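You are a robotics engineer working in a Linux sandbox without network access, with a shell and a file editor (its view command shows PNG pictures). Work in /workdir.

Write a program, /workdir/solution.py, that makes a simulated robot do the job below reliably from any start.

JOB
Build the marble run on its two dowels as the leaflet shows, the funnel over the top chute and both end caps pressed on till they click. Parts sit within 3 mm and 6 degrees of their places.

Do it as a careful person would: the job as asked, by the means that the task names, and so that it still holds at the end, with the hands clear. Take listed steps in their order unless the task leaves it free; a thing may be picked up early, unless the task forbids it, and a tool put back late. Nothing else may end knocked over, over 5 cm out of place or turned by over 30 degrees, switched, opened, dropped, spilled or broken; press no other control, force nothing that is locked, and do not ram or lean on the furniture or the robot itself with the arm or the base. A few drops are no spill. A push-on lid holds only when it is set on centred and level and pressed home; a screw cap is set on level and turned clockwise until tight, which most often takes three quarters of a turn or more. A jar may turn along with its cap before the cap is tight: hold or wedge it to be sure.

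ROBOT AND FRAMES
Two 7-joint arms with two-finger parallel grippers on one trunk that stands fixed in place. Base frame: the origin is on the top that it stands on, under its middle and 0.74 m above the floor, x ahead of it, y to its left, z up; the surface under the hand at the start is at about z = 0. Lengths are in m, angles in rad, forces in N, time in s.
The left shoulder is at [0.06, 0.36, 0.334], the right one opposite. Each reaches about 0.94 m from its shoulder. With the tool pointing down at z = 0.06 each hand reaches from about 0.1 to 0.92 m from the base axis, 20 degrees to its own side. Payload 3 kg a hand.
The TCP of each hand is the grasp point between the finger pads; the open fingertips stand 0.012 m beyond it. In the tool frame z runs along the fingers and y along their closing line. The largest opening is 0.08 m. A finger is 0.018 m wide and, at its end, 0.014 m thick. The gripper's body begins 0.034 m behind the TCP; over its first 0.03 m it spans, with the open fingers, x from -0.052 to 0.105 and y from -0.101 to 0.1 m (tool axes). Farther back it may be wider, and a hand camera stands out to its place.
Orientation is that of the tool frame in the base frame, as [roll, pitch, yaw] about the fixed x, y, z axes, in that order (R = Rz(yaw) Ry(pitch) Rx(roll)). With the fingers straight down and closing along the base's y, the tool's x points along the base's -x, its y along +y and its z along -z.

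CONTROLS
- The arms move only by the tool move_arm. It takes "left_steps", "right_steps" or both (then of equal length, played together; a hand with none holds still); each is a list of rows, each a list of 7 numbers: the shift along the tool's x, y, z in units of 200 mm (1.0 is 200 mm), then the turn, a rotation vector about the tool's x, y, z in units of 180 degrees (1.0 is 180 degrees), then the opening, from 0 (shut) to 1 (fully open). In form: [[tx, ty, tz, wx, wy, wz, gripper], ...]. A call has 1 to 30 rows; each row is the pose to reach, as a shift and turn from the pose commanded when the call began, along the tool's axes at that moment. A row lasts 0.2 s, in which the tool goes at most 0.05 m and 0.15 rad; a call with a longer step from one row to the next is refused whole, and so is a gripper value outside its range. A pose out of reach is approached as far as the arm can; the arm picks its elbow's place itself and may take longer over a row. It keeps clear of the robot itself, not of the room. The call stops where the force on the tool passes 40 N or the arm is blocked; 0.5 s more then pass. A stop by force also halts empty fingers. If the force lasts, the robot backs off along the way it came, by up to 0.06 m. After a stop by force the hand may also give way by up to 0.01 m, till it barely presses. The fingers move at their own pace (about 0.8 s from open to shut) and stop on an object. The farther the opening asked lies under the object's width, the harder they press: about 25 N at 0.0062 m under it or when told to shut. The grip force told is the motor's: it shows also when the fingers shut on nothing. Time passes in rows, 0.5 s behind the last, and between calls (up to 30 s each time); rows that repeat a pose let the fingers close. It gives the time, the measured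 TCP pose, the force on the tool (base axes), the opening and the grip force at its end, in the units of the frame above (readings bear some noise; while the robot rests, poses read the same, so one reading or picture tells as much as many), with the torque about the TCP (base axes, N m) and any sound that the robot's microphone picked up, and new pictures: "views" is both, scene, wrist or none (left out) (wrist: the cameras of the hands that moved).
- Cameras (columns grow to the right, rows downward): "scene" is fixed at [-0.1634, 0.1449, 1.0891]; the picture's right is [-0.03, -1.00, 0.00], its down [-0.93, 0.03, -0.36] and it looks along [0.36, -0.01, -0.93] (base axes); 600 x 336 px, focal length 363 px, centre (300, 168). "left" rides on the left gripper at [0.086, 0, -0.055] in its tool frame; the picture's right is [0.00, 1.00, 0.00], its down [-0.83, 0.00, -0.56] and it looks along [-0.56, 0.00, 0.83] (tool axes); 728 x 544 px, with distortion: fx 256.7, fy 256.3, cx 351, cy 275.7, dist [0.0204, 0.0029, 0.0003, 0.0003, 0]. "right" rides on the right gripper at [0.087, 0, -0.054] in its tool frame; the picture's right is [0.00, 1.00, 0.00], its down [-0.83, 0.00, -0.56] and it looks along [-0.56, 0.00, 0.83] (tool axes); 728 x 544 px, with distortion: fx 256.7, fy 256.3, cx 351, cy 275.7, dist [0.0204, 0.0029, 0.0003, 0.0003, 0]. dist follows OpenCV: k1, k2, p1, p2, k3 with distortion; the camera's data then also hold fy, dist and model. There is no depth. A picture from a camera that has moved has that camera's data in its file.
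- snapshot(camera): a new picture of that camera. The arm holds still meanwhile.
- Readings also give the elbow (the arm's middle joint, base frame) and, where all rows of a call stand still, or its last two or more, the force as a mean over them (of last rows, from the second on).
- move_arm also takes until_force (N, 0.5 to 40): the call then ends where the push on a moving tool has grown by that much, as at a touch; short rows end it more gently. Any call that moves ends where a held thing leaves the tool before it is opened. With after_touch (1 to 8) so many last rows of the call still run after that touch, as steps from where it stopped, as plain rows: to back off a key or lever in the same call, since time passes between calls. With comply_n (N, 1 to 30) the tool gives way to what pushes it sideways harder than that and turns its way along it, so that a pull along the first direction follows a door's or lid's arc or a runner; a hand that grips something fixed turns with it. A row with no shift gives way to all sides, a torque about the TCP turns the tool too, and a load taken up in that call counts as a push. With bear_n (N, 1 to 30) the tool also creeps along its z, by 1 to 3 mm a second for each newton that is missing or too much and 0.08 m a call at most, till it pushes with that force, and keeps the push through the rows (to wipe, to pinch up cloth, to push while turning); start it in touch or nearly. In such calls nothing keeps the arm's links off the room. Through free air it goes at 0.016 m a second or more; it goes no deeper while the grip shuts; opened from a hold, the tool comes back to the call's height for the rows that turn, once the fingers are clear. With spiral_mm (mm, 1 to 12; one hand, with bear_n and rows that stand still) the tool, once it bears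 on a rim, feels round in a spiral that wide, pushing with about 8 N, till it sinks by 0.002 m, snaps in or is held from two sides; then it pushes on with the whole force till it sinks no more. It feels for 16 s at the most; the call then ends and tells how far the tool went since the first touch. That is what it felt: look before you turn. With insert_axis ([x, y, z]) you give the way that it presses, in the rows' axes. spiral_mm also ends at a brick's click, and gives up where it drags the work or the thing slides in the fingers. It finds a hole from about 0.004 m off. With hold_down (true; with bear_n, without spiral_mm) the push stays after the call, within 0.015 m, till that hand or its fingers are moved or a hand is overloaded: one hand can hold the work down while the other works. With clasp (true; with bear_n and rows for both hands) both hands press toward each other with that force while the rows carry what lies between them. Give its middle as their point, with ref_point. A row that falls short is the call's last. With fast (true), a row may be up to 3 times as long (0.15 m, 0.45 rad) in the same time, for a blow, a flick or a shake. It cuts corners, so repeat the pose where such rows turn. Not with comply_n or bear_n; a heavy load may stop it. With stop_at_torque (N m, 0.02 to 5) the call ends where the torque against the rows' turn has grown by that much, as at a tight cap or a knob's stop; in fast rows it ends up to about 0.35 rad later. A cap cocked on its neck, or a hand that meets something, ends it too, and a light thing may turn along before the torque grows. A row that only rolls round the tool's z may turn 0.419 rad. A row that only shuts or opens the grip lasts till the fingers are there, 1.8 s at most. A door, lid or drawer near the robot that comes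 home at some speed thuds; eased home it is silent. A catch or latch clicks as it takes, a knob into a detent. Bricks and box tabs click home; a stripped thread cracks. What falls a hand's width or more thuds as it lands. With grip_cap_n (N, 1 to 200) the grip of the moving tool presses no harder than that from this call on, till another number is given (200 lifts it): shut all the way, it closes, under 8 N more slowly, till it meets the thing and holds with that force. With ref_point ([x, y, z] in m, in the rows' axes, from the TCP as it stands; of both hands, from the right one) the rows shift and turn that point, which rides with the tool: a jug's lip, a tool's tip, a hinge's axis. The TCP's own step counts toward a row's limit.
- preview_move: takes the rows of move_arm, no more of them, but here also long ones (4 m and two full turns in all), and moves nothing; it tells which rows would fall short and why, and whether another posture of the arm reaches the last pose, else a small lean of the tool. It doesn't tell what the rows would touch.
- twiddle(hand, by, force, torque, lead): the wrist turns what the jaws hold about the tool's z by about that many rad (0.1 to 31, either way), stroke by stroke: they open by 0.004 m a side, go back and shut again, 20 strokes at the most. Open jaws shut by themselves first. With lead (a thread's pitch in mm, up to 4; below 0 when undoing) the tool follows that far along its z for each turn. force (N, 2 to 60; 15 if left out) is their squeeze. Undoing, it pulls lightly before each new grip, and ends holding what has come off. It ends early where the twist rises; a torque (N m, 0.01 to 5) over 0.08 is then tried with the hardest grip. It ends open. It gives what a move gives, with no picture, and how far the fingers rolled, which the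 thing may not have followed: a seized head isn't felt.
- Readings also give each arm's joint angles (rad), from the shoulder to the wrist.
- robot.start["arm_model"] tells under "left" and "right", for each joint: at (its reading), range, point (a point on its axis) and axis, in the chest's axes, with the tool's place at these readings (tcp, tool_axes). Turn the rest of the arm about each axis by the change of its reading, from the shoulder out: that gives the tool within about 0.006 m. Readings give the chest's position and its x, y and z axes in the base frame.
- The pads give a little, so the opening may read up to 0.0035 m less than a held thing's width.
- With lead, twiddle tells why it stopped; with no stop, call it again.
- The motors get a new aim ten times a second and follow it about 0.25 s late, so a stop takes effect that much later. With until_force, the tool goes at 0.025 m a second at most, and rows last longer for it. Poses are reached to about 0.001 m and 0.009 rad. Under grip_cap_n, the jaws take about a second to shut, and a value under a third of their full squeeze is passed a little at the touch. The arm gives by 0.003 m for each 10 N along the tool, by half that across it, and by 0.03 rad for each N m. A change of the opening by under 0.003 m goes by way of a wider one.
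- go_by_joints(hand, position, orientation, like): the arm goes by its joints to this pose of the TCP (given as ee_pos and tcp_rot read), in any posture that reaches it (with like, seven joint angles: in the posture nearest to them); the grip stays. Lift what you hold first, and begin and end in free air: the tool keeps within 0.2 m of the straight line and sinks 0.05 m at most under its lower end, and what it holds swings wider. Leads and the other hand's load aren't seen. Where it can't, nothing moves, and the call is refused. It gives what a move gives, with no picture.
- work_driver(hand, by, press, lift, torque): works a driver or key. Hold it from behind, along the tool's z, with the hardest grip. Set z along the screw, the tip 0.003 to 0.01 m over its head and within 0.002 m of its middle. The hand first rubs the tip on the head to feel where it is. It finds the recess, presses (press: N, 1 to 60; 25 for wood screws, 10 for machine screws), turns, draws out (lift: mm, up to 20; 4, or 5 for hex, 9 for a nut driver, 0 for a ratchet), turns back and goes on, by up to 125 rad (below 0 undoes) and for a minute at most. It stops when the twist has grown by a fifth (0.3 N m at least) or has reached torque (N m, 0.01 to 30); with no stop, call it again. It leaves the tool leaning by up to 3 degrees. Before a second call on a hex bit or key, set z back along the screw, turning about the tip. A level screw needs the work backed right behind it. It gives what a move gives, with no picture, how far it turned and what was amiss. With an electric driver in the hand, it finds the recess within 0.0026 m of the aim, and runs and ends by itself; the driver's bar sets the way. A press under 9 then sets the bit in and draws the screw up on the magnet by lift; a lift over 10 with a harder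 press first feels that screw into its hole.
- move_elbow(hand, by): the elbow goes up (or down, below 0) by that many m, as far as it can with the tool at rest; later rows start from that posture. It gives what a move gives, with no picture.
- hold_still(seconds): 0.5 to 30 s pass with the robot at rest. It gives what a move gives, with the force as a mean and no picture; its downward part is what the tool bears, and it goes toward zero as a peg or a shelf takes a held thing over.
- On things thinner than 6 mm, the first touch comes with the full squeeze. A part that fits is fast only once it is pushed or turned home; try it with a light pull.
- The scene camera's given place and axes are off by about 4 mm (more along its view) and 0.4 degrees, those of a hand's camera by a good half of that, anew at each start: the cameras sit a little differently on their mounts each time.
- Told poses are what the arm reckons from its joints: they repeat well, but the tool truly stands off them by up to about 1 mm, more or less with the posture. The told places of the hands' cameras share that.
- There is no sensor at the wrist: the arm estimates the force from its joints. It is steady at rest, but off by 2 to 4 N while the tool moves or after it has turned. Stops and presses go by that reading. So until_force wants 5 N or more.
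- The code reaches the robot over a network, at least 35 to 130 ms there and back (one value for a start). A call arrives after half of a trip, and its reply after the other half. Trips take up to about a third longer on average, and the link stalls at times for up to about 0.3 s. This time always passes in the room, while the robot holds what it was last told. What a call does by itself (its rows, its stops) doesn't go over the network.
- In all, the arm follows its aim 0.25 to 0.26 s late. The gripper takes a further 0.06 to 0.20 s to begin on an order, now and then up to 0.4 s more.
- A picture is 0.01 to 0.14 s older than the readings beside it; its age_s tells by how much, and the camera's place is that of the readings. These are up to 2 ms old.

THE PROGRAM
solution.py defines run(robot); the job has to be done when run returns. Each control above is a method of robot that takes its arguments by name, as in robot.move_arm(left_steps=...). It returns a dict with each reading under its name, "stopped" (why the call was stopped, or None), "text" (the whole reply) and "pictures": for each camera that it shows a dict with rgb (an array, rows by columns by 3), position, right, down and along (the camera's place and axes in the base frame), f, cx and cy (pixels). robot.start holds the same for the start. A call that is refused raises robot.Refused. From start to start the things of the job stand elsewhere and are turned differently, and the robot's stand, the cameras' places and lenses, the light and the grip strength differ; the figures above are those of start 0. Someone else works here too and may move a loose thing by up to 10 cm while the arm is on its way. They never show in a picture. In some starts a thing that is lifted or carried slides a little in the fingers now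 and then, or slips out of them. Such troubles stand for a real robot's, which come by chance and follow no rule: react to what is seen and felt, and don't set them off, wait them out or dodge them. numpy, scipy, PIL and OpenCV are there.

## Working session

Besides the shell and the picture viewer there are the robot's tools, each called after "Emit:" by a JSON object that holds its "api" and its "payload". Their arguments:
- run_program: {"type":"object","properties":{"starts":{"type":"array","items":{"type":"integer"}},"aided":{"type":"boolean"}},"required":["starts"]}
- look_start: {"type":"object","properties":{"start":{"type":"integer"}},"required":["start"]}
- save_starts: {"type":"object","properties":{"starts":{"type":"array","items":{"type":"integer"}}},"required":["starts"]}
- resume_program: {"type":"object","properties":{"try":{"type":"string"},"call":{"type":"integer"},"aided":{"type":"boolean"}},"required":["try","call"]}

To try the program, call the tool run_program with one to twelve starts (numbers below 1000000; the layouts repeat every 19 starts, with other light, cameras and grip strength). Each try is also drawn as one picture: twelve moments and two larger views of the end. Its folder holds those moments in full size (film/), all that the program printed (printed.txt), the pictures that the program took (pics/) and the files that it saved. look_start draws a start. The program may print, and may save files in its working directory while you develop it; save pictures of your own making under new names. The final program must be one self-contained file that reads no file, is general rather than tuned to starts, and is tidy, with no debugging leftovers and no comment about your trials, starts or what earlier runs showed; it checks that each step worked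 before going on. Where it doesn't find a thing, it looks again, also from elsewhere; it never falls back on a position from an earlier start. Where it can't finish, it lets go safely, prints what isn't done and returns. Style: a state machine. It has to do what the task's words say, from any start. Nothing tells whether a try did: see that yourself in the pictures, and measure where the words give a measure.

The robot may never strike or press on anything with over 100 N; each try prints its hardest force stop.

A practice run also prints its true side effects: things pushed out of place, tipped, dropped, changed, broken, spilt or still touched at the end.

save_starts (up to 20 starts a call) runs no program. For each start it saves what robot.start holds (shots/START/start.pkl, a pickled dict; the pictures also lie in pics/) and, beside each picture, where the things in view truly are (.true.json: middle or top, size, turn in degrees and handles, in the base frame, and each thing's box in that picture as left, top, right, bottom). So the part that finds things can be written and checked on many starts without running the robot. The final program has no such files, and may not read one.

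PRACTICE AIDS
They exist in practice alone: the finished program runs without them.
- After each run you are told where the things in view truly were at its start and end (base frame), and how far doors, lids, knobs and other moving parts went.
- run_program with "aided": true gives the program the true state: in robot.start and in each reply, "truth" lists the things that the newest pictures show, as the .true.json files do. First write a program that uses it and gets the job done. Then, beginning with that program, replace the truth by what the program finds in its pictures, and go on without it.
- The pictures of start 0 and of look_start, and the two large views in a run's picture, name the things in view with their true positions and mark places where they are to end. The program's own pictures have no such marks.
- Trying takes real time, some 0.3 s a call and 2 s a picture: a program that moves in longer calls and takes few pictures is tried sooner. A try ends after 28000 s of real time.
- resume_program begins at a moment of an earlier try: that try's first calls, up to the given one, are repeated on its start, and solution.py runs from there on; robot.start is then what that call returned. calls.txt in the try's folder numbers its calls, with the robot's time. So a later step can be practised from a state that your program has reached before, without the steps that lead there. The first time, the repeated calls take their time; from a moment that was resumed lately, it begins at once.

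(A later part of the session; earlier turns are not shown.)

```bash
cd /workdir/dev; cat src/30_shapes.py src/40_views.py
```

```text
# ------------------------------------------------------------------ the kit's shapes

def segment(a, b, step):
    """Points along a straight edge, each followed by its direction."""
    a, b = np.asarray(a, float), np.asarray(b, float)
    count = int(norm(b - a) / step) + 1
    return np.hstack([a + (np.arange(count)[:, None] + 0.5) / count * (b - a), np.tile(unit(b - a), (count, 1))])


def circle(x, z, radius, step):
    angle = np.linspace(0, 2 * np.pi, max(12, int(2 * np.pi * radius / step)), endpoint=False)
    out = np.c_[np.cos(angle), np.sin(angle), 0 * angle]
    return np.hstack([[x, 0, z] + radius * out, np.cross(Z, out)])


class Solid:
    """An outline in the xz plane (mm), drawn out over a span of y or else spun round the upright at x."""
    CELL = 0.15 * MM

    def __init__(self, outline, span=None, x=0):
        self.corners, self.x = np.array(outline) * MM, x * MM
        self.span = span and np.array(span) * MM
        self.origin = self.corners.min(0) - 3 * self.CELL
        cells = np.round((self.corners - self.origin) / self.CELL).astype(np.int32)
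        filled = cv2.fillPoly(np.zeros(cells.max(0)[::-1] + 3, np.uint8), [cells], 1)
        self.mask = cv2.erode(filled, None).T > 0

    def contains(self, points):
        x, y, z = np.moveaxis(points, -1, 0)
        flat = (np.hypot(x - self.x, y) if self.span is None else x, z)
        inside = self.mask[tuple(np.clip((f - o) / self.CELL + 0.5, 0, n - 1).astype(int)
                                 for f, o, n in zip(flat, self.origin, self.mask.shape))]
        return inside if self.span is None else inside & (y > self.span[0] + 1e-4) & (y < self.span[1] - 1e-4)

    def sides(self):
        return zip(self.corners, np.roll(self.corners, -1, 0))

    def creases(self, step):
        if self.span is None:
            return [circle(self.x, z, r, step) for r, z in self.corners if r > 0]
        near, far = self.span
        return [segment(*ends, step) for (u, v), (s, t) in self.sides()
                for ends in (([u, near, v], [s, near, t]), ([u, far, v], [s, far, t]), ([u, near, v], [u, far, v]))]

    def silhouette(self, eye, step):
        """Where the round faces turn away from an eye."""
        lines, out = [], eye - self.x * X
        for (r, z), (s, t) in self.sides() if self.span is None else ():
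            cosine = (r + (s - r) / (t - z) * (eye[2] - z)) / norm(out[:2]) if z != t and r > 0 else 1
            if abs(cosine) < 0.95:
                for angle in heading(out) + np.arccos(cosine) * np.array([1, -1]):
                    side = np.array([np.cos(angle), np.sin(angle), 0])
                    lines.append(segment([self.x, 0, z] + r * side, [self.x, 0, t] + s * side, step))
        return lines


class Shape:
    """A rigid part of the kit, made of solids and of marks: the rims of its holes."""

    def __init__(self, name, colour, solids, marks=(), step=2 * MM):
        self.name, self.colour, self.solids, self.step = name, colour, solids, step
        self.creases = np.vstack([edge for solid in solids for edge in solid.creases(step)] + list(marks))
        self.low, self.high = self.creases[:, :3].min(0), self.creases[:, :3].max(0)
        self.middle = (self.low + self.high) / 2
        self.round = len(solids) == 1
        spray = np.random.default_rng(0).uniform(self.low, self.high, (6000, 3))
        self.body = spray[self.contains(spray)][:300]
        self.skin = np.vstack([self.body] + [edge[:, :3] for solid in solids for edge in solid.creases(1.5 * MM)]
                              + [line[:, :3] for solid in solids for eye in circle(0, 0, 1, 1)[:6, :3]
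                                 for line in solid.silhouette(eye, 2 * MM)])

    def contains(self, points):
        return np.any([solid.contains(points) for solid in self.solids], 0)

    def hides(self, points, eye):
        """Which points the shape hides from an eye, both given in its own frame."""
        rays = points[:, None] + np.arange(1, 60)[:, None] * MM * unit(eye - points)[:, None]
        return self.contains(rays.astype(np.float32)).any(1)

    def edges(self, eye):
        edges = np.vstack([self.creases] + [line for s in self.solids for line in s.silhouette(eye, 2 * MM)])
        return edges[~self.hides(edges[:, :3], eye)]


def rectangle(u0, u1, z0, z1):
    return [(u0, z0), (u1, z0), (u1, z1), (u0, z1)]


def tube(length):
    return Solid(rectangle(4.3, 10, 0, length))


def dowel(x, tip):
    return Solid([(0, 18), (4, 18), (4, tip - 3), (2, tip), (0, tip)], x=x)


def slot_rim(z):
    corners = np.array([(214.5, -4.5, z), (225.5, -4.5, z), (225.5, 4.5, z), (214.5, 4.5, z)]) * MM
    return [segment(a, b, MM) for a, b in zip(corners, np.roll(corners, 1, 0))]


# Each part's origin lies at the foot of the hole that goes over a dowel; x points to its other end.
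SPAN = 220 * MM
BASE = Shape("base", "wood", [Solid(rectangle(-30, 250, 0, 18), (-55, 55)), dowel(0, 246), dowel(220, 192)],
             [circle(192 * MM, 18 * MM, 15.75 * MM, 2 * MM)], 5 * MM)
WALL = [(13, 0), (180, -23.6), (207, -23.6), (207, -3.6), (180, -3.6), (13, 20)]
CHUTE = Shape("chute", "wood", [Solid(rectangle(-13, 13, 0, 14), (-14, 14)),
                                Solid(rectangle(207, 233, -24, -10), (-14, 14)),
                                Solid(WALL, (-14, -10.4)), Solid(WALL, (10.4, 14)),
                                Solid([(13, 0), (180, -23.6), (180, -20.2), (13, 3.5)], (-10.4, 10.4))],
              [circle(0, 14 * MM, 4.5 * MM, MM), *slot_rim(-10)], 4 * MM)
FUNNEL = Shape("funnel", "teal", [tube(30), Solid(rectangle(9, 34, 13, 19), (-2, 2)),
                                  Solid([(10.5, 11), (12, 11), (12, 18), (26, 38), (24.5, 38), (10.5, 18)], x=46)])
CUP = Shape("cup", "blue", [Solid([(0, 0), (14.6, 0), (15, 18), (13.3, 18), (13.3, 1.6), (0, 1.6)])])
CAP = Shape("end cap", "red", [Solid(rectangle(0, 14, 0, 13))], [circle(0, 0, 4 * MM, MM)])
SHORT = Shape("short spacer", "yellow", [tube(24)])
MEDIUM = Shape("medium spacer", "white", [tube(48)])
LONG = Shape("long spacer", "green", [tube(72)])


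@dataclass(eq=False)
class Part:
    shape: Shape
    pose: np.ndarray
    score: float = 0.0          # how well the pictures bear it out, 0 to 1

    @property
    def middle(self):
        return apply(self.pose, self.shape.middle)

    def nudged(self, twist, score=0.0):
        """The part, shifted along its own axes and turned about its middle."""
        R = turn(twist[3:])
        return Part(self.shape, self.pose @ pose(twist[:3] + self.shape.middle - R @ self.shape.middle, R), score)


# ------------------------------------------------------------------ pictures

# Hue (degrees) and saturation ranges once the picture is balanced on the table's grey.
COLOURS = {"red": (-15, 11, 0.3, 1), "wood": (16, 46, 0.19, 0.56), "yellow": (37, 56, 0.52, 1),
           "green": (108, 149, 0.24, 1), "teal": (153, 188, 0.26, 1), "blue": (205, 234, 0.25, 1),
           "white": (10, 90, 0.03, 0.22)}


def sample(image, pixels):
    """Image values at a 2-D array of pixel positions; 0 outside the image."""
    return cv2.remap(image, pixels.astype(np.float32), None, cv2.INTER_LINEAR).astype(np.float32)


class View:
    """One picture of a hand camera, with the place it was taken from."""
    FINGER = np.array([(x * w, y, z) for x in (-1, 1) for w, y, z in
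                       ((10, -1, 13), (10, 16, 13), (12, -1, -40), (12, 30, -40))]) * MM

    def __init__(self, picture, arm):
        self.arm, self.tool = arm, arm.pose
        axes = np.transpose([picture["right"], picture["down"], picture["along"]])
        self.told = pose(picture["position"], turn(rotvec(axes)))
        self.focal = np.array([picture["f"], picture.get("fy", picture["f"])])
        self.centre = np.array([picture["cx"], picture["cy"]])
        self.lens = np.array(picture.get("dist", np.zeros(5)))
        self.rgb = np.ascontiguousarray(picture["rgb"], np.uint8)
        self.clear = np.zeros(self.rgb.shape[:2], np.uint8)     # where the hand isn't in the way
        self.width = arm.width
        self.mask_hand()

    def mask_hand(self):
        palm = self.project(apply(self.tool, np.array([22, 0, -32]) * MM))
        self.clear[4:int(palm[1]), 4:-4] = 1
        for side in (1, -1):
            corners = self.project(apply(self.tool, (self.FINGER + self.width / 2 * Y) * [1, side, 1]))
            cv2.fillConvexPoly(self.clear, cv2.convexHull(corners.astype(np.int32)), 0)

    @property
    def camera(self):
        return self.told @ self.arm.mount

    @cached_property
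    def colours(self):
        """For each pixel, one bit for each of the kit's colours."""
        some = self.rgb[::6, ::6][self.clear[::6, ::6] > 0] + 1.0
        grey = np.median(self.rgb[-30:, ::6], (0, 1)) + 1
        for tolerance in (0.2, 0.12, 0.08):
            alike = np.ptp(np.log(some / grey), axis=1) < tolerance
            grey = np.median(some[alike], 0) if alike.mean() > 0.03 else grey
        balanced = cv2.GaussianBlur(self.rgb / grey.astype(np.float32), None, 0.7)
        hue, saturation, value = cv2.split(cv2.cvtColor(balanced, cv2.COLOR_RGB2HSV))
        hue[hue > 300] -= 360
        return sum(((hue > h0) & (hue < h1) & (saturation > s0) & (saturation <= s1) & (value > 0.15))
                   .astype(np.uint8) << bit for bit, (h0, h1, s0, s1) in enumerate(COLOURS.values()))

    def coloured(self, name):
        return (self.colours >> list(COLOURS).index(name) & 1).astype(np.float32)

    @cached_property
    def grain(self):
        """The doubled direction of edges as vectors, finely and coarsely blurred."""
        root = cv2.GaussianBlur(np.sqrt(self.rgb + np.float32(4)), None, 0.7)
        dx, dy = cv2.Scharr(root, -1, 1, 0) / 32, cv2.Scharr(root, -1, 0, 1) / 32
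        xx, xy, yy = (np.einsum("ijk,ijk->ij", a, b) for a, b in ((dx, dx), (dx, dy), (dy, dy)))
        vectors = cv2.merge([xx - yy, 2 * xy]) / (xx + yy + 0.5 ** 2)[..., None]
        return (128 + 127 * np.dstack([cv2.GaussianBlur(vectors, None, s) for s in (1, 3)])).astype(np.uint8)

    def bend(self, x, y):
        k1, k2, p1, p2, k3 = self.lens.tolist()
        r2 = np.minimum(x * x + y * y, 9)
        gain = 1 + r2 * (k1 + r2 * (k2 + r2 * k3)) + 2 * (p1 * y + p2 * x)
        return np.stack([x * gain + p2 * r2, y * gain + p1 * r2], -1)

    def project(self, points):
        x, y, z = np.moveaxis(apply(inverse(self.camera).astype(points.dtype), points), -1, 0)
        z = np.maximum(z, 1e-3)
        pixels = self.bend(x / z, y / z) * self.focal.astype(points.dtype) + self.centre.astype(points.dtype)
        return np.clip(pixels, -3000, 3000)

    def rays(self, pixels):
        """Directions in the camera's frame."""
        flat = bent = (pixels - self.centre) / self.focal
        for _ in range(8):
            flat = flat + bent - self.bend(*flat.T)
        return unit(np.c_[flat, np.ones(len(flat))])

    def sees(self, points):
        return sample(self.clear, self.project(points)[None])[0] > 0 if len(points) else np.zeros(0, bool)

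    def edges(self, part, others=()):
        """The edges of a part that should show in this picture, in the part's frame."""
        eye = self.camera[:3, 3]
        edges = part.shape.edges(apply(inverse(part.pose), eye))
        edges = edges[self.sees(apply(part.pose, edges[:, :3]))]
        for other in others:
            back = inverse(other.pose)
            edges = edges[~other.shape.hides(apply(back @ part.pose, edges[:, :3]), apply(back, eye))]
        return edges

    def trace(self, T, edges):
        """Pixels of edges at a pose, and the directions across them."""
        pixels = self.project(apply(T, edges[:, :3]))
        along = unit(self.project(apply(T, edges[:, :3] + 1e-4 * edges[:, 3:])) - pixels)
        return pixels, along[:, ::-1] * [1, -1]

    def find_edges(self, pixels, across, reach):
        """How far off the nearest clear edge lies from each pixel, and how clear it is (0 to 1)."""
        offsets = np.arange(-2 * reach - 2, 2 * reach + 2.1, 0.5)
        lines = pixels[:, None] + offsets[:, None] * across[:, None]
        along = across[:, None, ::-1] * [1, -1]
        strips = [np.sqrt(sample(self.rgb, lines + s * along) + 4) for s in (-1, 0, 1)]
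        slope = norm(ndimage.gaussian_filter1d(sum(strips) * (2 / 3), 1.2, axis=1, order=1))
        askew = norm(ndimage.gaussian_filter1d((strips[2] - strips[0]) / 2, 1.2, axis=1))
        clarity = (slope ** 2 / (slope ** 2 + 9 * askew ** 2 + 0.3 ** 2))[:, 1:-1]
        peak = (slope[:, 1:-1] > slope[:, :-2]) & (slope[:, 1:-1] >= slope[:, 2:])
        merit = peak * clarity * slope[:, 1:-1] ** 0.3 * np.exp(-0.5 * (offsets[1:-1] / reach) ** 2)
        rows, best = np.arange(len(pixels)), merit.argmax(1)
        a, b, c = (slope[rows, best + k] for k in range(3))
        fine = np.clip(0.25 * (c - a) / np.maximum(2 * b - a - c, 1e-6), -0.25, 0.25)
        return offsets[best + 1] + fine, (peak * clarity)[rows, best]


def nudged(T, twist):
    """A pose shifted and turned along its own axes."""
    return T @ pose(twist[:3], turn(twist[3:]))


def leeway(shift, swing):
    """How far a pose may be off along (mm) and about (degrees) its own axes."""
    return np.r_[np.broadcast_to(shift, 3) * MM, np.broadcast_to(swing, 3) * DEG] + 1e-6


def edge_equations(view, T, edges, reach, pivot=0):
    """For each edge: its motion in the picture per twist of the part, its offset and its clarity."""
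    pixels, across = view.trace(T, edges)
    points = edges[:, :3]
    rate = np.transpose([np.sum((view.project(apply(T, points + 1e-4 * axis)) - pixels) * across, 1) / 1e-4
                         for axis in (X, Y, Z)])
    return np.c_[rate, np.cross(points - pivot, rate), np.transpose(view.find_edges(pixels, across, reach))]


def robust_step(rates, offsets, clarity, reach, spread, gone):
    """The step that best meets edge equations, given the prior spread and the way gone so far."""
    step = np.zeros(len(spread))
    for scale in np.geomspace(reach, max(0.3 * reach, 0.6), 5):
        weighted = rates.T * clarity / (1 + ((offsets - rates @ step) / scale) ** 2) ** 2
        step = np.linalg.solve(weighted @ rates + np.diag(spread ** -2), weighted @ offsets - gone / spread ** 2)
    return step


def fit(part, views, spread, others=(), reaches=(4, 2.5, 1.5, 1.5)):
    """The part, moved so that its edges lie on those in the pictures."""
    gone, score = np.zeros(6), 0.0
    for count, reach in enumerate(reaches):
        T = part.nudged(gone).pose
        if count % 2 == 0:
            seen = [(view, view.edges(Part(part.shape, T), others)) for view in views]
        rows = [edge_equations(view, T, edges, reach, part.shape.middle) for view, edges in seen if len(edges) > 8]
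        if not rows:
            return Part(part.shape, part.pose)
        rows = np.vstack(rows)
        rates, offsets, clarity = rows[:, :6], rows[:, 6], rows[:, 7]
        step = robust_step(rates, offsets, clarity, reach, spread, gone)
        gone += step
        score = np.mean(clarity * np.exp(-0.5 * (offsets - rates @ step) ** 2))
    return part.nudged(gone, score)


def best_views(part, views, count=4):
    """The views that show most of a part, from nearest."""
    body = apply(part.pose, part.shape.body[:40])
    merit = [view.sees(body).mean() ** 2 / norm(view.camera[:3, 3] - part.middle) for view in views]
    return [views[i] for i in np.argsort(merit)[::-1][:count] if merit[i] > 0]


def search(part, views, spread, others=(), tries=150):
    """The part, moved to where colours and edge directions suit it best, by ever finer random trials."""
    random, clues = np.random.default_rng(1), []
    for view in views:
        edges = random.permutation(view.edges(part, others))[:160]
        if len(edges) > 8:
            angle = 2 * heading(view.trace(part.pose, edges)[1])
            clues.append((view, np.vstack([part.shape.body[:50], edges[:, :3]]).astype(np.float32),
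                          np.tile(np.c_[np.cos(angle), np.sin(angle)], 2), view.coloured(part.shape.colour)))
    elite = np.zeros((1, 6))
    for scale in (1, 0.5, 0.25, 0.12, 0.06):
        twists = np.vstack([elite, random.choice(elite, tries) + random.normal(0, scale * spread, (tries, 6))])
        R = (part.pose[:3, :3] @ turn(twists[:, 3:])).astype(np.float32)
        t = (apply(part.pose, part.shape.middle + twists[:, :3]) - R @ part.shape.middle).astype(np.float32)
        merit = -0.002 * np.sum((twists / spread) ** 2, 1)
        for view, points, directions, coloured in clues:
            pixels = view.project(points @ R.transpose(0, 2, 1) + t[:, None])
            clear = sample(view.clear, pixels)
            agreement = np.einsum("hnk,nk->hn", sample(view.grain, pixels[:, 50:]) / 128 - 1, directions)
            merit += np.mean(agreement * clear[:, 50:], 1) / len(clues)
            if part.shape.colour != "wood":
                merit += np.mean((sample(coloured, pixels[:, :50]) - 0.7) * clear[:, :50], 1) / len(clues)
        elite = twists[np.argsort(-merit)[:8]]
    return part.nudged(elite[0])
```

```bash
cd /workdir/dev; cat src/50_calibrate.py src/60_find.py src/70_room.py
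```

```text
# ------------------------------------------------------------------ camera mounts

FINGERTIP_OUTLINE = np.array([(9, 1, 9.3), (9, 9.2, 9.3), (9, 9.2, -5.2), (-9, 9, -5.2), (-9, 1, -5.2)]) * MM


def match_features(views):
    """Rows of two view numbers and the two rays along which they see the same spot."""
    finder, matcher, found = cv2.SIFT_create(1500, contrastThreshold=0.015), cv2.BFMatcher(), []
    for view in views:
        spots, looks = finder.detectAndCompute(cv2.cvtColor(view.rgb, cv2.COLOR_RGB2GRAY),
                                               cv2.erode(view.clear, None, iterations=8))
        found.append((view.rays(cv2.KeyPoint_convert(spots) - 0.25), looks))
    return np.array([(i, j, *found[i][0][best.queryIdx], *found[j][0][best.trainIdx])
                     for i, j in itertools.combinations(range(len(views)), 2)
                     for best, second in matcher.knnMatch(found[i][1], found[j][1], k=2)
                     if best.distance < 0.75 * second.distance])


def ray_misses(views, matches):
    """By how many pixels the matched rays miss each other."""
    first, second = np.array([view.camera for view in views])[matches[:, :2].astype(int).T]
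    base_line = second[:, :3, 3] - first[:, :3, 3]
    a = np.einsum("nij,nj->ni", first[:, :3, :3], matches[:, 2:5])
    b = np.einsum("nij,nj->ni", second[:, :3, :3], matches[:, 5:8])
    across_a, across_b = np.cross(base_line, a), np.cross(base_line, b)
    return views[0].focal[0] * np.sum(across_a * b, 1) / np.hypot(norm(across_a), norm(across_b))


def calibrate(arm, views):
    """Set the camera's mount so that rays to one spot meet and the black fingertips show where they are."""
    matches = match_features(views)
    matches = matches[np.abs(ray_misses(views, matches)) < 12]
    still = copy.copy(views[0])
    still.rgb = np.mean([view.rgb for view in views], 0).astype(np.uint8)
    corners = [(FINGERTIP_OUTLINE + still.width / 2 * Y) * [1, side, 1] for side in (1, -1)]
    edges = np.vstack([segment(a, b, 0.6 * MM)[2:-2] for line in corners for a, b in zip(line, line[1:])])

    def misses(twist):
        arm.mount = nudged(np.eye(4), twist)
        moved = np.sum((still.project(apply(still.tool, edges[:, :3])) - pixels) * across, 1)
        return np.r_[0.5 * ray_misses(views, matches), clarity * (moved - offsets), 0.2 * twist / leeway(3, 0.3)]

    twist = np.zeros(6)
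    for reach in (9, 5, 2.5, 1.5):
        pixels, across = still.trace(still.tool, edges)
        offsets, clarity = still.find_edges(pixels, across, reach)
        twist = least_squares(misses, twist, loss="cauchy", f_scale=reach / 3, x_scale=1e-3).x
        arm.mount = nudged(np.eye(4), twist)


# ------------------------------------------------------------------ finding the parts

class Sheet:
    """A grid on a stack of parallel planes, onto which pictures are laid."""
    CELL = 2 * MM

    def __init__(self, frame, size):
        self.frame, blocks = frame, (np.array(size) / self.CELL / 8).astype(int)
        self.size = tuple(8 * blocks)
        self.knots = np.dstack(np.meshgrid(*[(8 * np.arange(n) + 3.5) * self.CELL for n in blocks], [0]))

    def lay(self, views, images, depth):
        """Each view's image on one plane, with weights that tell where it shows it well."""
        knots = apply(self.frame, self.knots + depth * Z).astype(np.float32)
        for view, image in zip(views, images):
            facing = unit(view.camera[:3, 3] - knots) @ self.frame[:3, 2]
            pixels = cv2.resize(view.project(knots), self.size)
            weight = cv2.resize(np.clip(4 * (facing - 0.45), 0, 1).astype(np.float32), self.size)
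            yield sample(image, pixels), weight * cv2.remap(view.clear, pixels, None, cv2.INTER_NEAREST)

    def vote(self, layers):
        """The weighted mean of laid images, marked down where few views show the place."""
        total, count = 0, 0.3
        for image, weight in layers:
            total, count = total + image * weight, count + weight
        return total / np.maximum(count, 2)

    def points(self, rows, columns, depths):
        return apply(self.frame, np.c_[columns * self.CELL, rows * self.CELL, depths + 0 * rows])

    def peaks(self, score, depths, least, count, apart=11):
        rows, columns = np.nonzero((score >= cv2.dilate(score, np.ones((apart, apart)))) & (score > least))
        best = np.argsort(-score[rows, columns])[:count]
        return self.points(rows, columns, np.broadcast_to(depths, score.shape)[rows, columns])[best]


TABLE = Sheet(pose([0, -0.5, 0]), (0.75, 1.35))


def ring_kernel(inner, outer):
    ticks = np.arange(-int(outer / Sheet.CELL), int(outer / Sheet.CELL) + 1) * Sheet.CELL
    radius = np.hypot(*np.meshgrid(ticks, ticks))
    return ((radius >= inner) & (radius <= outer)).astype(np.uint8)


def ring_mean(image, inner, outer):
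    kernel = ring_kernel(inner, outer)
    return cv2.filter2D(image, -1, kernel / kernel.sum())


def best_depths(depths, rate):
    """For each cell of a sheet, the best rating over its planes and the depth that has it."""
    best = where = np.float32(-1)
    for depth in depths:
        rating = rate(depth)
        best, where = np.maximum(best, rating), np.where(rating > best, np.float32(depth), where)
    return best, where


def pairs_apart(points, distance):
    return [(a, b) for a, b in itertools.permutations(points, 2) if abs(norm(b - a) - distance) < 6 * MM]


def guess_base(views):
    """Dowels are the only upright lines that look like wood from all sides."""
    wood = [view.coloured("wood") for view in views]
    score = np.mean([TABLE.vote(TABLE.lay(views, wood, z * MM)) for z in range(50, 190, 22)], 0)
    feet = TABLE.peaks(ring_mean(score, 0, 3 * MM) - 0.7 * ring_mean(score, 10 * MM, 20 * MM), 0.0, 0.15, 6)
    return [Part(BASE, pose(a, turn(heading(b - a) * Z))) for a, b in pairs_apart(feet, SPAN)]


def guess_chutes(views):
    """A chute shows as two dark holes in light wood, a known distance apart."""
    images = [cv2.merge([grey, grey * cv2.dilate(view.coloured("wood"), None)])
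              for view in views for grey in [view.rgb.mean(2, dtype=np.float32)]]

    def holes(image):
        rim = cv2.erode(image[..., 1], ring_kernel(7 * MM, 9 * MM))
        return np.clip(1 - (image[..., 0] + 1) / (rim + 1), 0, 0.5)

    score, heights = best_depths(np.arange(10, 80, 4) * MM, lambda z: cv2.blur(
        TABLE.vote((holes(image), weight) for image, weight in TABLE.lay(views, images, z)), (3, 3)))
    guesses, fall = [], np.arctan2(24 * MM, SPAN)
    for a, b in pairs_apart(TABLE.peaks(score, heights, 0.06, 12), SPAN / np.cos(fall)):
        tilt = -np.arcsin(unit(b - a)[2]) - fall
        guesses.append(Part(CHUTE, pose(a, turn(heading(b - a) * Z) @ turn(tilt * Y)) @ pose(-14 * MM * Z)))
    return guesses


def spots_of_colour(shape, views):
    """Places where all views show a part's colour, and less of it round about."""
    height, inner, outer = (24, 20, 34) if shape is FUNNEL else (12, 9, 20)
    score = TABLE.vote(TABLE.lay(views, [view.coloured(shape.colour) for view in views], height * MM))
    score = ring_mean(score, 0, inner * MM) - ring_mean(score, outer * MM, (outer + 12) * MM)
    return TABLE.peaks(score, 0.0, 0.2, 12, 15)


def resting(shape, spot, rotation):
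    """A part with its middle over a spot and its lowest point on the table."""
    lowest = (shape.creases[:, :3] @ rotation[2]).min()
    return Part(shape, at_height(pose(spot - rotation @ shape.middle, rotation), -lowest))


def loose_leeway(part, shift=3):
    """How far a part that rests on something may be off the pose known for it."""
    if not part.shape.round:
        return leeway(shift, (0, 0, 1) if part.shape is BASE else (3, 2, 2) if part.shape is CHUTE else 6)
    if abs(part.pose[2, 2]) > 0.7:
        return leeway((shift, shift, 2), (0.5, 0.5, 0))
    return leeway((2, shift, shift), (6, 3, 0))


def find_upright(shape, views):
    if shape in (BASE, CHUTE):
        return guess_base(views) if shape is BASE else guess_chutes(views)
    if shape is not FUNNEL:
        return [resting(shape, spot, np.eye(3)) for spot in spots_of_colour(shape, views)]
    guesses = [resting(shape, spot - 15 * MM * R[:, 0], R) for spot in spots_of_colour(shape, views)[:2]
               for R in turn(np.arange(8)[:, None] * 45 * DEG * Z) @ turn(10 * DEG * Y)]
    return [search(guess, best_views(guess, views), leeway(5, (5, 7, 18))) for guess in guesses]


def find_lying(shape, views):
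    if not shape.round:
        return []
    guesses = [resting(shape, spot, R) for spot in spots_of_colour(shape, views)[:6]
               for R in turn(np.arange(8 if shape in (CUP, CAP) else 4)[:, None] * 45 * DEG * Z) @ turn(90 * DEG * Y)]
    spread = leeway((2, 4, 0.25 * shape.high[2] / MM), (20, 0, 0))
    return [search(guess, best_views(guess, views), spread) for guess in guesses]


def colour_share(part, views):
    """How much of a part has its colour, in the view that is second worst at it."""
    body = apply(part.pose, part.shape.body[:80])
    shares = [sample(view.coloured(part.shape.colour), view.project(body)[None])[0][view.sees(body)] for view in views]
    return np.median([share.mean() for share in shares if len(share) > 10] or [0])


def rated(part, views, spread, others=()):
    """The fitted part, with a score that counts its colour too."""
    part = fit(part, views, spread, others)
    if part.shape.colour != "wood":
        part.score *= min(1, colour_share(part, views) / (0.4 if part.shape is MEDIUM else 0.75))
    return part


def overlap(a, b):
    gaps = cKDTree(apply(a.pose, a.shape.body)).query(apply(b.pose, b.shape.body))[0]
    return np.mean(gaps < 5 * MM) > 0.15


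def find(shape, count, views, known=()):
    """Up to `count` parts of one shape that aren't among those known."""
    candidates = []
    for propose in (find_upright, find_lying):
        candidates += [rated(guess, best_views(guess, views, 6), loose_leeway(guess)) for guess in propose(shape, views)]
        found = []
        for part in sorted(candidates, key=lambda part: -part.score):
            if part.score > SEEN and not any(overlap(part, other) for other in [*known, *found]):
                found.append(part)
        if len(found) >= count and found[count - 1].score > SURE:
            break
    return found[:count]


SEEN, SURE = 0.2, 0.55


# ------------------------------------------------------------------ what is in the way

SLOPE = Sheet(pose([0.4, -0.5, 0], turn(-60 * DEG * Y)), (0.31, 1.35))      # leaflets lean like this


def agreement(sheet, views, greys, depth):
    """How well the pictures' patterns match on one plane: near 1 where a surface lies in it."""
    total = squares = count = 0
    for image, weight in sheet.lay(views, greys, depth):
        image -= cv2.blur(image, (5, 5))
        image *= weight / np.sqrt(cv2.blur(image * image, (7, 7)) + 0.15 ** 2)
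        total, squares, count = total + image, squares + image * image, count + weight
    return cv2.blur((total * total - squares) / np.maximum(count * (count - 1), 9), (5, 5))


def map_clutter(views):
    """Points on the low things on the table, and points on the leaflets."""
    greys = [cv2.GaussianBlur(np.sqrt(view.rgb.mean(2, dtype=np.float32)), None, 0.7) for view in views]
    score, heights = best_depths(np.arange(0, 90, 3) * MM, lambda z: agreement(TABLE, views, greys, z))
    rows, columns = np.nonzero(score > 0.35)
    points, outdone = TABLE.points(rows, columns, heights[rows, columns]), 0
    for view in views:      # a match is a ghost if its pixels match better elsewhere
        u, v = np.clip(view.project(points), 0, np.array(view.clear.shape[::-1]) - 1).astype(int).T
        best = np.zeros(view.clear.shape, np.float32)
        np.maximum.at(best, (v, u), score[rows, columns])
        outdone += view.clear[v, u] * ((0.8 * cv2.dilate(best, None)[v, u] > score[rows, columns]) - 0.5)
    points = points[(outdone < 0) & (points[:, 2] > 7 * MM)]
    points = points[cKDTree(points).query_ball_point(points, 7 * MM, return_length=True) > 6]

    score, depths = best_depths(np.arange(0, -170, -3) * MM, lambda d: agreement(SLOPE, views, greys, d))
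    matched = score > 0.35
    matched[:, :8] = False
    strips, _ = ndimage.label(ndimage.binary_closing(np.pad(matched.sum(1) > 12, 30), np.ones(40))[30:-30])
    leaflets = [np.zeros((0, 3))]
    for strip, in ndimage.find_objects(strips):
        if strip.stop - strip.start > 30:
            rows, columns = np.mgrid[strip, :SLOPE.size[0]].reshape(2, -1)
            leaflets.append(SLOPE.points(rows, columns, np.median(depths[strip][matched[strip]]) + 2 * MM))
    return points, np.vstack(leaflets)


def ball(radius, count=500):
    """Points spread evenly over a sphere."""
    z, angle = np.linspace(-1, 1, count), 2.4 * np.arange(count)
    return radius * np.c_[np.sqrt(1 - z * z) * np.cos(angle), np.sqrt(1 - z * z) * np.sin(angle), z]


def robot_points(arm, other):
    """Points on what one hand must keep clear of: the mast, both arms' feet and the parked arm."""
    parked = other.chain.links(other.chain.solve(other.way_to_park()[-1][None])[0])[0]
    points = [box_skin((-90, -34, 0), (78, 34, 115), 2), box_skin((-250, -30, 900), (15, 30, 900), 2),
              *(middle + ball(LINK_RADIUS) for middle in parked)]
    for shoulder in (arm.chain.shoulder, other.chain.shoulder):
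        points += [shoulder * [1, 1, 0] + circle(0, z, radius, MM)[:, :3] for z, radius in ((0.15, 0.082), (0.4, 0.065))]
    return np.vstack(points)


class Relief:
    """Everything in the way as a height map, so that a pose that is clear can be reached from above."""
    CELL, CORNER, SHAPE = 2 * MM, np.array([-0.1, -0.6]), (450, 800)
    MARGINS = np.array([0, 2, 4, 6, 10, 14, 20, 28]) * MM

    def __init__(self, points, base):
        heights = np.zeros(self.SHAPE, np.float32)
        np.maximum.at(heights, self.cells(points), points[:, 2])
        back, left = self.cells(base.middle + [0.315, 0.8, 0])      # the window sill and the side wall
        heights[back:] = heights[:, left:] = 2
        self.grown = np.dstack([cv2.dilate(heights, ring_kernel(0, m + MM)) for m in self.MARGINS])

    def cells(self, points):
        cells = np.clip(np.rint((points[..., :2] - self.CORNER) / self.CELL), 0, np.array(self.SHAPE) - 1)
        return tuple(np.moveaxis(cells.astype(int), -1, 0))

    def clearance(self, points, floor=-1):
        """The widest margin that points keep from everything higher than `floor`; below 0 if they touch."""
        heights = self.grown[self.cells(points)]
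        clear = ((points[:, 2:] > heights + self.MARGINS) | (heights <= floor)).all(0)
        return self.MARGINS[clear].max(initial=-2 * MM)
```

```bash
cd /workdir/dev; cat src/80_plan.py src/90_machine.py; cat notes.py rec.py lg.py
```

```text
# ------------------------------------------------------------------ planning a step

@dataclass
class Step:
    """One part of the leaflet and its place on the base, in mm from the foot of the tall dowel."""
    shape: Shape
    x: float
    seat: float             # the part's height when it is home
    entries: tuple          # its heights where a hole meets a dowel's tip, or it meets the recess
    yaw: float = 0

    def at(self, height):
        return pose(np.array([self.x, 0, height]) * MM, turn(self.yaw * DEG * Z))

    @property
    def release(self):
        """The palm can't pass a dowel's tip, so a spacer slides the rest of the way."""
        return self.entries[0] - 22 if self.shape in SPACERS else self.seat


SPACERS = (SHORT, MEDIUM, LONG)
LEAFLET = [Step(CUP, 192, 15, (18,)),
           Step(MEDIUM, 0, 18, (246,)), Step(SHORT, 220, 18, (192,)), Step(CHUTE, 0, 66, (246, 216)),
           Step(SHORT, 0, 80, (246,)), Step(LONG, 220, 56, (192,)), Step(CHUTE, 220, 128, (270, 192), 180),
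           Step(LONG, 0, 118, (246,)), Step(SHORT, 220, 142, (192,)), Step(CHUTE, 0, 190, (246, 216)),
           Step(FUNNEL, 0, 204, (246,)),
           Step(CAP, 0, 236, (246,)), Step(CAP, 220, 182, (192,))]


@dataclass
class Plan:
    cost: float
    arm: Arm
    part: Part
    pick: np.ndarray        # the tool's pose for taking the part
    spin: np.ndarray        # how the part is turned about its own axis when it goes on


def spins(step):
    return [pose(rotation=turn(angle * DEG * Z)) for angle in range(0, 360, step)]


def grip_width(shape):
    return {CUP: 30, CAP: 28, CHUTE: 28}.get(shape, 20) * MM


def grip_opening(shape):
    return grip_width(shape) + (5.5 if shape is CHUTE else 10) * MM


@cache
def grasps(shape):
    """Ways to hold a part: the tool's pose in the part's frame, and a cost."""
    def hold(x, z, yaw, pitch, cost):
        return pose(np.array([x, 0, z]) * MM, tool_down(yaw * DEG, pitch * DEG)), cost

    if shape is CHUTE:      # best with the camera raised over one end, so that it sees that hole
        ways = [hold(x, 17 - 0.141 * x, yaw, pitch, cost) for out, pitch, cost in (
            (100, -20, 0), (100, -25, 0.2), (92, -25, 0.4), (92, -30, 0.6), (80, -30, 1), (110, -25, 0.6),
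            (103, -15, 1), (115, -10, 2.5), (130, 0, 3), (150, 0, 3.5)) for x, yaw in ((out, 180), (220 - out, 0))]
    elif shape is FUNNEL:   # best with the bowl in front of the camera
        ways = [hold(0, 23, yaw, pitch, abs(pitch + 10) / 40 + abs(yaw) / 90)
                for yaw in range(-180, 180, 15) for pitch in (-35, -25, -10, 0, 15, 30)]
    else:
        z = {CUP: 20, CAP: 13, SHORT: 17}.get(shape, shape.high[2] / MM - 9)
        ways = [hold(0, z, 0, pitch, abs(pitch) / 30)
                for pitch in (-90, -75, -60, -45, -35, -27, -20, -10, 0, 10, 20, 30, 45, 60, 75, 90)]
    skin = cKDTree(np.vstack([shape.creases[:, :3], shape.body]))
    return [(G, cost) for G, cost in ways if skin.query(apply(G, HAND))[0].min() > 6 * MM
            and skin.query(apply(G, fingers(grip_opening(shape))))[0].min() > 2.5 * MM]


def squeeze_cost(clearance, least):
    return np.inf if clearance < least - 1e-6 else 6 * np.exp((least - clearance) / (4 * MM))


def pose_costs(arm, poses, opening, relief, finger_margin):
    """What speaks against each of some tool poses: tight places and awkward postures."""
    costs, tips = np.zeros(len(poses)), fingers(opening)
    for i, T in enumerate(poses):
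        costs[i] = 0.6 * squeeze_cost(relief.clearance(apply(T, tips), floor=0), finger_margin)
        if costs[i] < np.inf:
            costs[i] += squeeze_cost(relief.clearance(apply(T, HAND)), 4 * MM)
    clear = np.flatnonzero(costs < np.inf)
    for raised in (False, True) if len(clear) else ():
        q, reached = arm.chain.solve(np.array([at_height(T, TRAVEL_Z) if raised else T for T in poses[clear]]))
        room = np.minimum(q - arm.chain.low, arm.chain.high - q).min(1)
        costs[clear] += np.where(reached, 2 * np.exp(-room / 0.12) + np.abs(q[:, 2]) + 0.1 * q[:, 4] ** 2
                                 + 0.02 * np.abs(q[:, 6]) + np.maximum(1.2 - q[:, 3], 0), np.inf)
        for i, links in zip(clear[reached], arm.chain.links(q)[reached, -7:]):
            costs[i] += 0.5 * squeeze_cost(relief.clearance((links[:, None] + LINK_SKIN).reshape(-1, 3)), 10 * MM)
    return costs


LINK_SKIN = ball(LINK_RADIUS - 5 * MM, 130)[:75]


def lifted_off(T, part):
    """A grasp, raised as far as the fingertips need to stay off what the part rests on."""
    floor = max(apply(part.pose, part.shape.creases[:, :3])[:, 2].min(), 0)
    return shifted(T, max(floor + 1.5 * MM - apply(T, fingers(grip_opening(part.shape)))[:, 2].min(), 0) * Z)


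def best_plan(arm, part, step, base, relief):
    """The cheapest way for one arm to bring a part to its place, or None."""
    shape, best = part.shape, None
    turns = spins(15) if shape.round else [np.eye(4)]
    looks_same = [part] + [part.nudged(np.r_[0, 0, 0, np.pi * Y])] * (shape in SPACERS)
    alike = [Part(shape, same.pose @ spin) for same in looks_same for spin in turns]
    for grasp, cost in sorted(grasps(shape), key=lambda way: way[1]):
        options = [(one, lifted_off(T, one)) for one in alike for T in [one.pose @ grasp]
                   if T[2, 2] < -0.45 and abs(T[2, 1]) < 0.4]
        if not options or best and cost > best.cost:
            continue
        picks = np.array([T for _, T in options])
        pick_costs = pose_costs(arm, picks, grip_opening(shape), relief, 0) + 4 * np.abs(picks[:, 2, 1])
        if cost + pick_costs.min() < (best.cost if best else np.inf):
            places = base.pose @ step.at(step.release) @ np.array(turns) @ grasp
            place_costs = pose_costs(arm, places, grip_opening(shape), relief, -2 * MM)
            cost += pick_costs.min() + place_costs.min()
            if cost < (best.cost if best else np.inf):
                best = Plan(cost, arm, *options[pick_costs.argmin()], turns[place_costs.argmin()])
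    return best


# ------------------------------------------------------------------ the state machine

# From where each hand looks over the table: x, y (m), yaw and pitch (degrees).
LOOKOUTS = {"right": [(0.48, 0.06, 190, -15), (0.29, 0.10, 200, -25), (0.22, -0.05, 180, -20), (0.44, -0.06, 290, -10),
                      (0.31, -0.18, 250, -25), (0.44, -0.18, 170, -25), (0.50, -0.38, 180, -12), (0.37, -0.38, 150, -25)],
            "left": [(0.30, 0.66, 200, -25), (0.46, 0.63, 180, -20), (0.36, 0.50, 180, -28), (0.49, 0.40, 170, -15),
                     (0.47, 0.20, 120, -10), (0.37, 0.28, 70, -5), (0.29, 0.16, 180, -25)]}
TOUCH = 6               # N


class Builder:
    """Each state is a method that returns the next state."""

    def __init__(self, robot):
        self.robot = robot
        self.arms = [Arm(robot, "left"), Arm(robot, "right")]
        self.base = self.clutter = self.plan = self.held = None
        self.loose, self.done = [], 0

    @property
    def step(self):
        return LEAFLET[self.done]

    @property
    def stack(self):
        return [Part(step.shape, self.base.pose @ step.at(step.seat)) for step in LEAFLET[:self.done]]

    def other(self, arm):
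        return self.arms[arm is self.arms[0]]

    def relief(self, arm, without=None):
        parts = [part for part in [self.base, *self.stack, *self.loose] if part is not without]
        return Relief(np.vstack([self.clutter, robot_points(arm, self.other(arm)),
                                 *(apply(part.pose, part.shape.skin) for part in parts)]), self.base)

    def begin(self):
        for arm in self.arms:       # back from under the window sill
            arm.move(shifted(arm.aim, min(0.5 - arm.aim[0, 3], 0) * X))
        return self.survey

    def survey(self):
        views = []
        for arm in sorted(self.arms, key=lambda arm: arm.parked):
            self.other(arm).park()
            arm.opening = FULL_OPENING
            spots = [pose([x, y, TRAVEL_Z], tool_down(yaw * DEG, pitch * DEG)) for x, y, yaw, pitch in LOOKOUTS[arm.side]]
            own = [arm.look(arm.sweep([T]) if count else arm.way_to(T)) for count, T in enumerate(spots)]
            if self.base is None:
                calibrate(arm, own)
            views += own
        self.take_stock(views)
        return self.choose

    def take_stock(self, views):
        self.base = find(BASE, 1, views)[0]
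        low, leaflets = map_clutter(views)
        self.loose = []
        for shape, count in Counter(step.shape for step in LEAFLET[self.done:]).items():
            self.loose += find(shape, count, views, self.stack)
        parts = cKDTree(np.vstack([apply(part.pose, part.shape.skin) for part in [self.base, *self.stack, *self.loose]]))
        self.clutter = np.vstack([low[parts.query(low)[0] > 9 * MM], leaflets])
        for part in [self.base] + self.loose: note("found", part)  # dev

    def choose(self):
        plans = [best_plan(arm, part, self.step, self.base, self.relief(arm, part))
                 for part in self.loose if part.shape is self.step.shape for arm in self.arms]
        plans = [plan for plan in plans if plan]
        if not plans:
            raise Trouble(f"no way to take the {self.step.shape.name}")
        self.plan = min(plans, key=lambda plan: plan.cost + 0.4 * plan.arm.parked)
        note("STEP", self.done, self.plan)  # dev
        return self.approach

    def approach(self):
        plan, arm = self.plan, self.plan.arm
        self.other(arm).park()
        arm.opening = grip_opening(plan.part.shape) + 20 * MM
        arm.follow(arm.way_to(at_height(plan.pick, TRAVEL_Z)))
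        arm.straighten()
        view = arm.look(arm.line(at_height(plan.pick, max(plan.pick[2, 3] + 0.05, 0.1))))
        others = [part for part in self.loose if part is not plan.part and norm(part.middle - plan.part.middle) < 0.15]
        seen = rated(plan.part, [view], loose_leeway(plan.part) * [1, 1, 0.25, 0.5, 0.5, 1], others)
        note("close", seen, (seen.middle - plan.part.middle) / MM)  # dev
        if seen.score < 0.35 or norm(seen.middle - plan.part.middle) > 5 * MM:
            raise Trouble(f"the {seen.shape.name} is not where it was")
        plan.pick[:2, 3] += (seen.middle - plan.part.middle)[:2]
        plan.part.pose = seen.pose
        return self.grasp

    def grasp(self):
        plan, arm, shape = self.plan, self.plan.arm, self.step.shape
        arm.opening = grip_opening(shape)
        arm.move(shifted(plan.pick, 0.028 * Z), step=0.015, rest=3)
        if arm.move(plan.pick, step=0.004, rest=2, until_force=TOUCH):
            note("touch on the way down", (arm.pose - plan.pick)[:3, 3] / MM)  # dev
        note("at pick", (arm.pose - plan.pick)[:3, 3] / MM, arm.width / MM)  # dev
        arm.grip(0)
        note("grip", arm.width / MM, arm.reply[arm.side + "_force"])  # dev
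        held = inverse(arm.pose) @ plan.part.pose
        self.held = shifted(held, -held[1, 3] * Y * (shape is not CHUTE))
        self.check_hold()
        arm.move(shifted(arm.aim, 0.03 * Z), step=0.008)
        return self.carry

    def check_hold(self):
        if abs(self.plan.arm.width - grip_width(self.step.shape) + MM) > 3.5 * MM:
            raise Lost(f"the {self.step.shape.name} is not in the fingers")

    def tool_at(self, height):
        """The tool's pose that has the held part over its place at a height."""
        return self.base.pose @ self.step.at(height) @ self.plan.spin @ inverse(self.held)

    def carry(self):
        arm, shape = self.plan.arm, self.step.shape
        over = self.tool_at(self.step.entries[0] + 14)
        aside = np.cross(Z, over[:3, 1]) * -0.025 if shape.round else over[:3, 1] * 0.035
        view = arm.look(arm.way_to(shifted(over, 0.02 * Z if shape is CUP else aside)))
        self.check_hold()
        expected = Part(shape, view.tool @ self.held)
        spread = leeway((4, 0.7, 4), (0.7, 6, 0 if shape.round else 0.7 if shape is CHUTE else 5))
        part = fit(search(expected, [view], spread), [view], spread * [1, 1, 1, 1, 0.3, 1])
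        change = inverse(expected.pose) @ part.pose  # dev
        note("in hand", part, change[:3, 3] / MM, rotvec(change[:3, :3]) / DEG, arm.width / MM)  # dev
        self.held = inverse(view.tool) @ part.pose
        base = fit(self.base, [view], leeway((3, 3, 0.5), (0.1, 0.1, 1)), [part, *self.stack])
        note("base", base, (base.pose - self.base.pose)[:3, 3] / MM)  # dev
        self.base = base
        return self.insert

    def insert(self):
        arm, step = self.plan.arm, self.step
        for entry in step.entries:
            arm.move(self.tool_at(entry + 10), step=0.012)
            arm.move(self.tool_at(entry + 4), step=0.006, rest=3)
            touched = arm.move(self.tool_at(max(entry - 7, step.release)), step=0.0015, until_force=TOUCH)
            note("entry", touched, (arm.pose - arm.aim)[:3, 3] / MM, arm.reply[arm.side + "_force"])  # dev
            if touched and step.shape not in (CUP, CAP):
                raise Trouble("missed")
        deeper = {CAP: 12}.get(step.shape, 0 if step.shape in SPACERS else 1)
        touched = arm.move(self.tool_at(step.release - deeper), step=0.001 if step.shape is CAP else 0.005,
                           until_force=35 if step.shape is CAP else TOUCH)
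        note("down", touched, (arm.pose - self.tool_at(step.release))[:3, 3] / MM, arm.reply[arm.side + "_force"])  # dev
        arm.grip(grip_opening(step.shape) + 6 * MM)
        return self.verify

    def verify(self):
        arm, step = self.plan.arm, self.step
        view = arm.look(arm.line(shifted(arm.aim, 0.04 * Z)))
        expected = Part(step.shape, self.base.pose @ step.at(step.seat))
        part = rated(expected, [view], leeway(2, (1, 1, 0 if step.shape.round else 2)), self.stack)
        note("verify", part, (part.pose - expected.pose)[:3, 3] / MM)  # dev
        self.loose.remove(self.plan.part)
        self.done += 1
        return self.choose if self.done < len(LEAFLET) else self.finish

    def finish(self):
        self.plan.arm.park()


def run(robot):
    builder = Builder(robot)
    state = builder.begin
    while state:
        state = state()


# ---- development notes
_KIND = {'catch cup': CUP, 'short spacer': SHORT, 'medium spacer': MEDIUM, 'long spacer': LONG, 'marble chute': CHUTE, 'marble funnel': FUNNEL, 'red end cap': CAP, 'marble run base': BASE}
REC = None
def _tool(T):
    yaw = heading(T[:3, 1]) + np.pi / 2
    return f"{np.round(T[:3, 3] / MM).astype(int)} yaw {yaw / DEG % 360:.0f} pitch {-rotvec(tool_down(yaw).T @ T[:3, :3])[1] / DEG:.0f}"
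def _say(a):
    if isinstance(a, Part):
        e = Rotation.from_matrix(a.pose[:3, :3]).as_euler('xyz') / DEG
        s = f"{a.shape.name} {np.round(a.middle / MM, 1)} {np.round(e, 1)} sc {a.score:.2f}"
        T = [t for t in (REC and REC.truth or []) if _KIND.get(t['name']) is a.shape]
        if T:
            t = min(T, key=lambda t: norm(t['centre'] - a.middle)); s += f" <err {np.round((a.middle - t['centre']) / MM, 1)} y{t['yaw']:.0f} t{t['tilt']}>"
        return s
    if isinstance(a, Plan):
        return f"{a.arm.side} {a.part.shape.name} cost {a.cost:.1f} pick {_tool(a.pick)} grasp {_tool(inverse(a.part.pose) @ a.pick)} spin {heading(a.spin[:3, 0]) / DEG:.0f}"
    return f"{a:.2f}" if isinstance(a, float) else str(a)
def note(*a): print(f"[{REC.n if REC else ''}]", *map(_say, a), flush=True)


# ---- development recorder
import pickle as _pk, time as _time
class _Rec:
    def __init__(s, r):
        s._r = r; s.start = r.start; s.Refused = r.Refused; s._f = open('log.pkl', 'wb'); s.n = 0
        s._put('start', {}, r.start); s.truth = r.start.get('truth')
    def _put(s, name, kw, rep):
        d = dict(rep); d['pictures'] = {k: {a: b for a, b in v.items() if a != 'rgb'} for k, v in rep.get('pictures', {}).items()}
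        _pk.dump((name, kw, d), s._f); s._f.flush()
    def __getattr__(s, name):
        def call(**kw):
            s.n += 1
            try: rep = getattr(s._r, name)(**kw)
            except s._r.Refused as e:
                s._put(name, kw, {'refused': str(e)}); print(f'  [{s.n}] REFUSED', name, e); raise
            s._put(name, kw, rep); s.truth = rep.get('truth')
            extra = [l for l in rep['text'].split('\n') if not l.startswith(('left_', 'right_', 'chest', 'time_s', 'left joints', 'right joints', 'stops so far', 'every row', 'taken'))]
            if extra: print(f'  [{s.n}]', name, ' | '.join(extra)[:260])
            return rep
        return call
_run = run
def run(robot):
    global REC
    np.set_printoptions(precision=1, suppress=True, linewidth=200)
    REC = _Rec(robot); t = _time.time()
    try: _run(REC)
    finally:
        print('real', round(_time.time() - t), 'cpu', round(_time.process_time())); print(' ' * 2500)
import pickle
def load(d):
    out=[]
    with open(d+'/log.pkl','rb') as f:
        while True:
            try: out.append(pickle.load(f))
            except EOFError: break
    return out
import glob,cv2
def pics(d):
    """list of (call index, camera, picture dict with rgb, reply)"""
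    L=load(d); files={c:sorted(glob.glob(f'{d}/pics/*_{c}.png'),key=lambda p:int(p.split('/')[-1].split('_')[0])) for c in ('left','right','scene')}; out=[]
    for i,(n,kw,r) in enumerate(L):
        for c,p in r.get('pictures',{}).items():
            p=dict(p); p['file']=files[c].pop(0); out.append((i,c,p,r))
    return out
def rgb(p):
    p['rgb']=cv2.imread(p['file'])[:,:,::-1].copy(); return p
```

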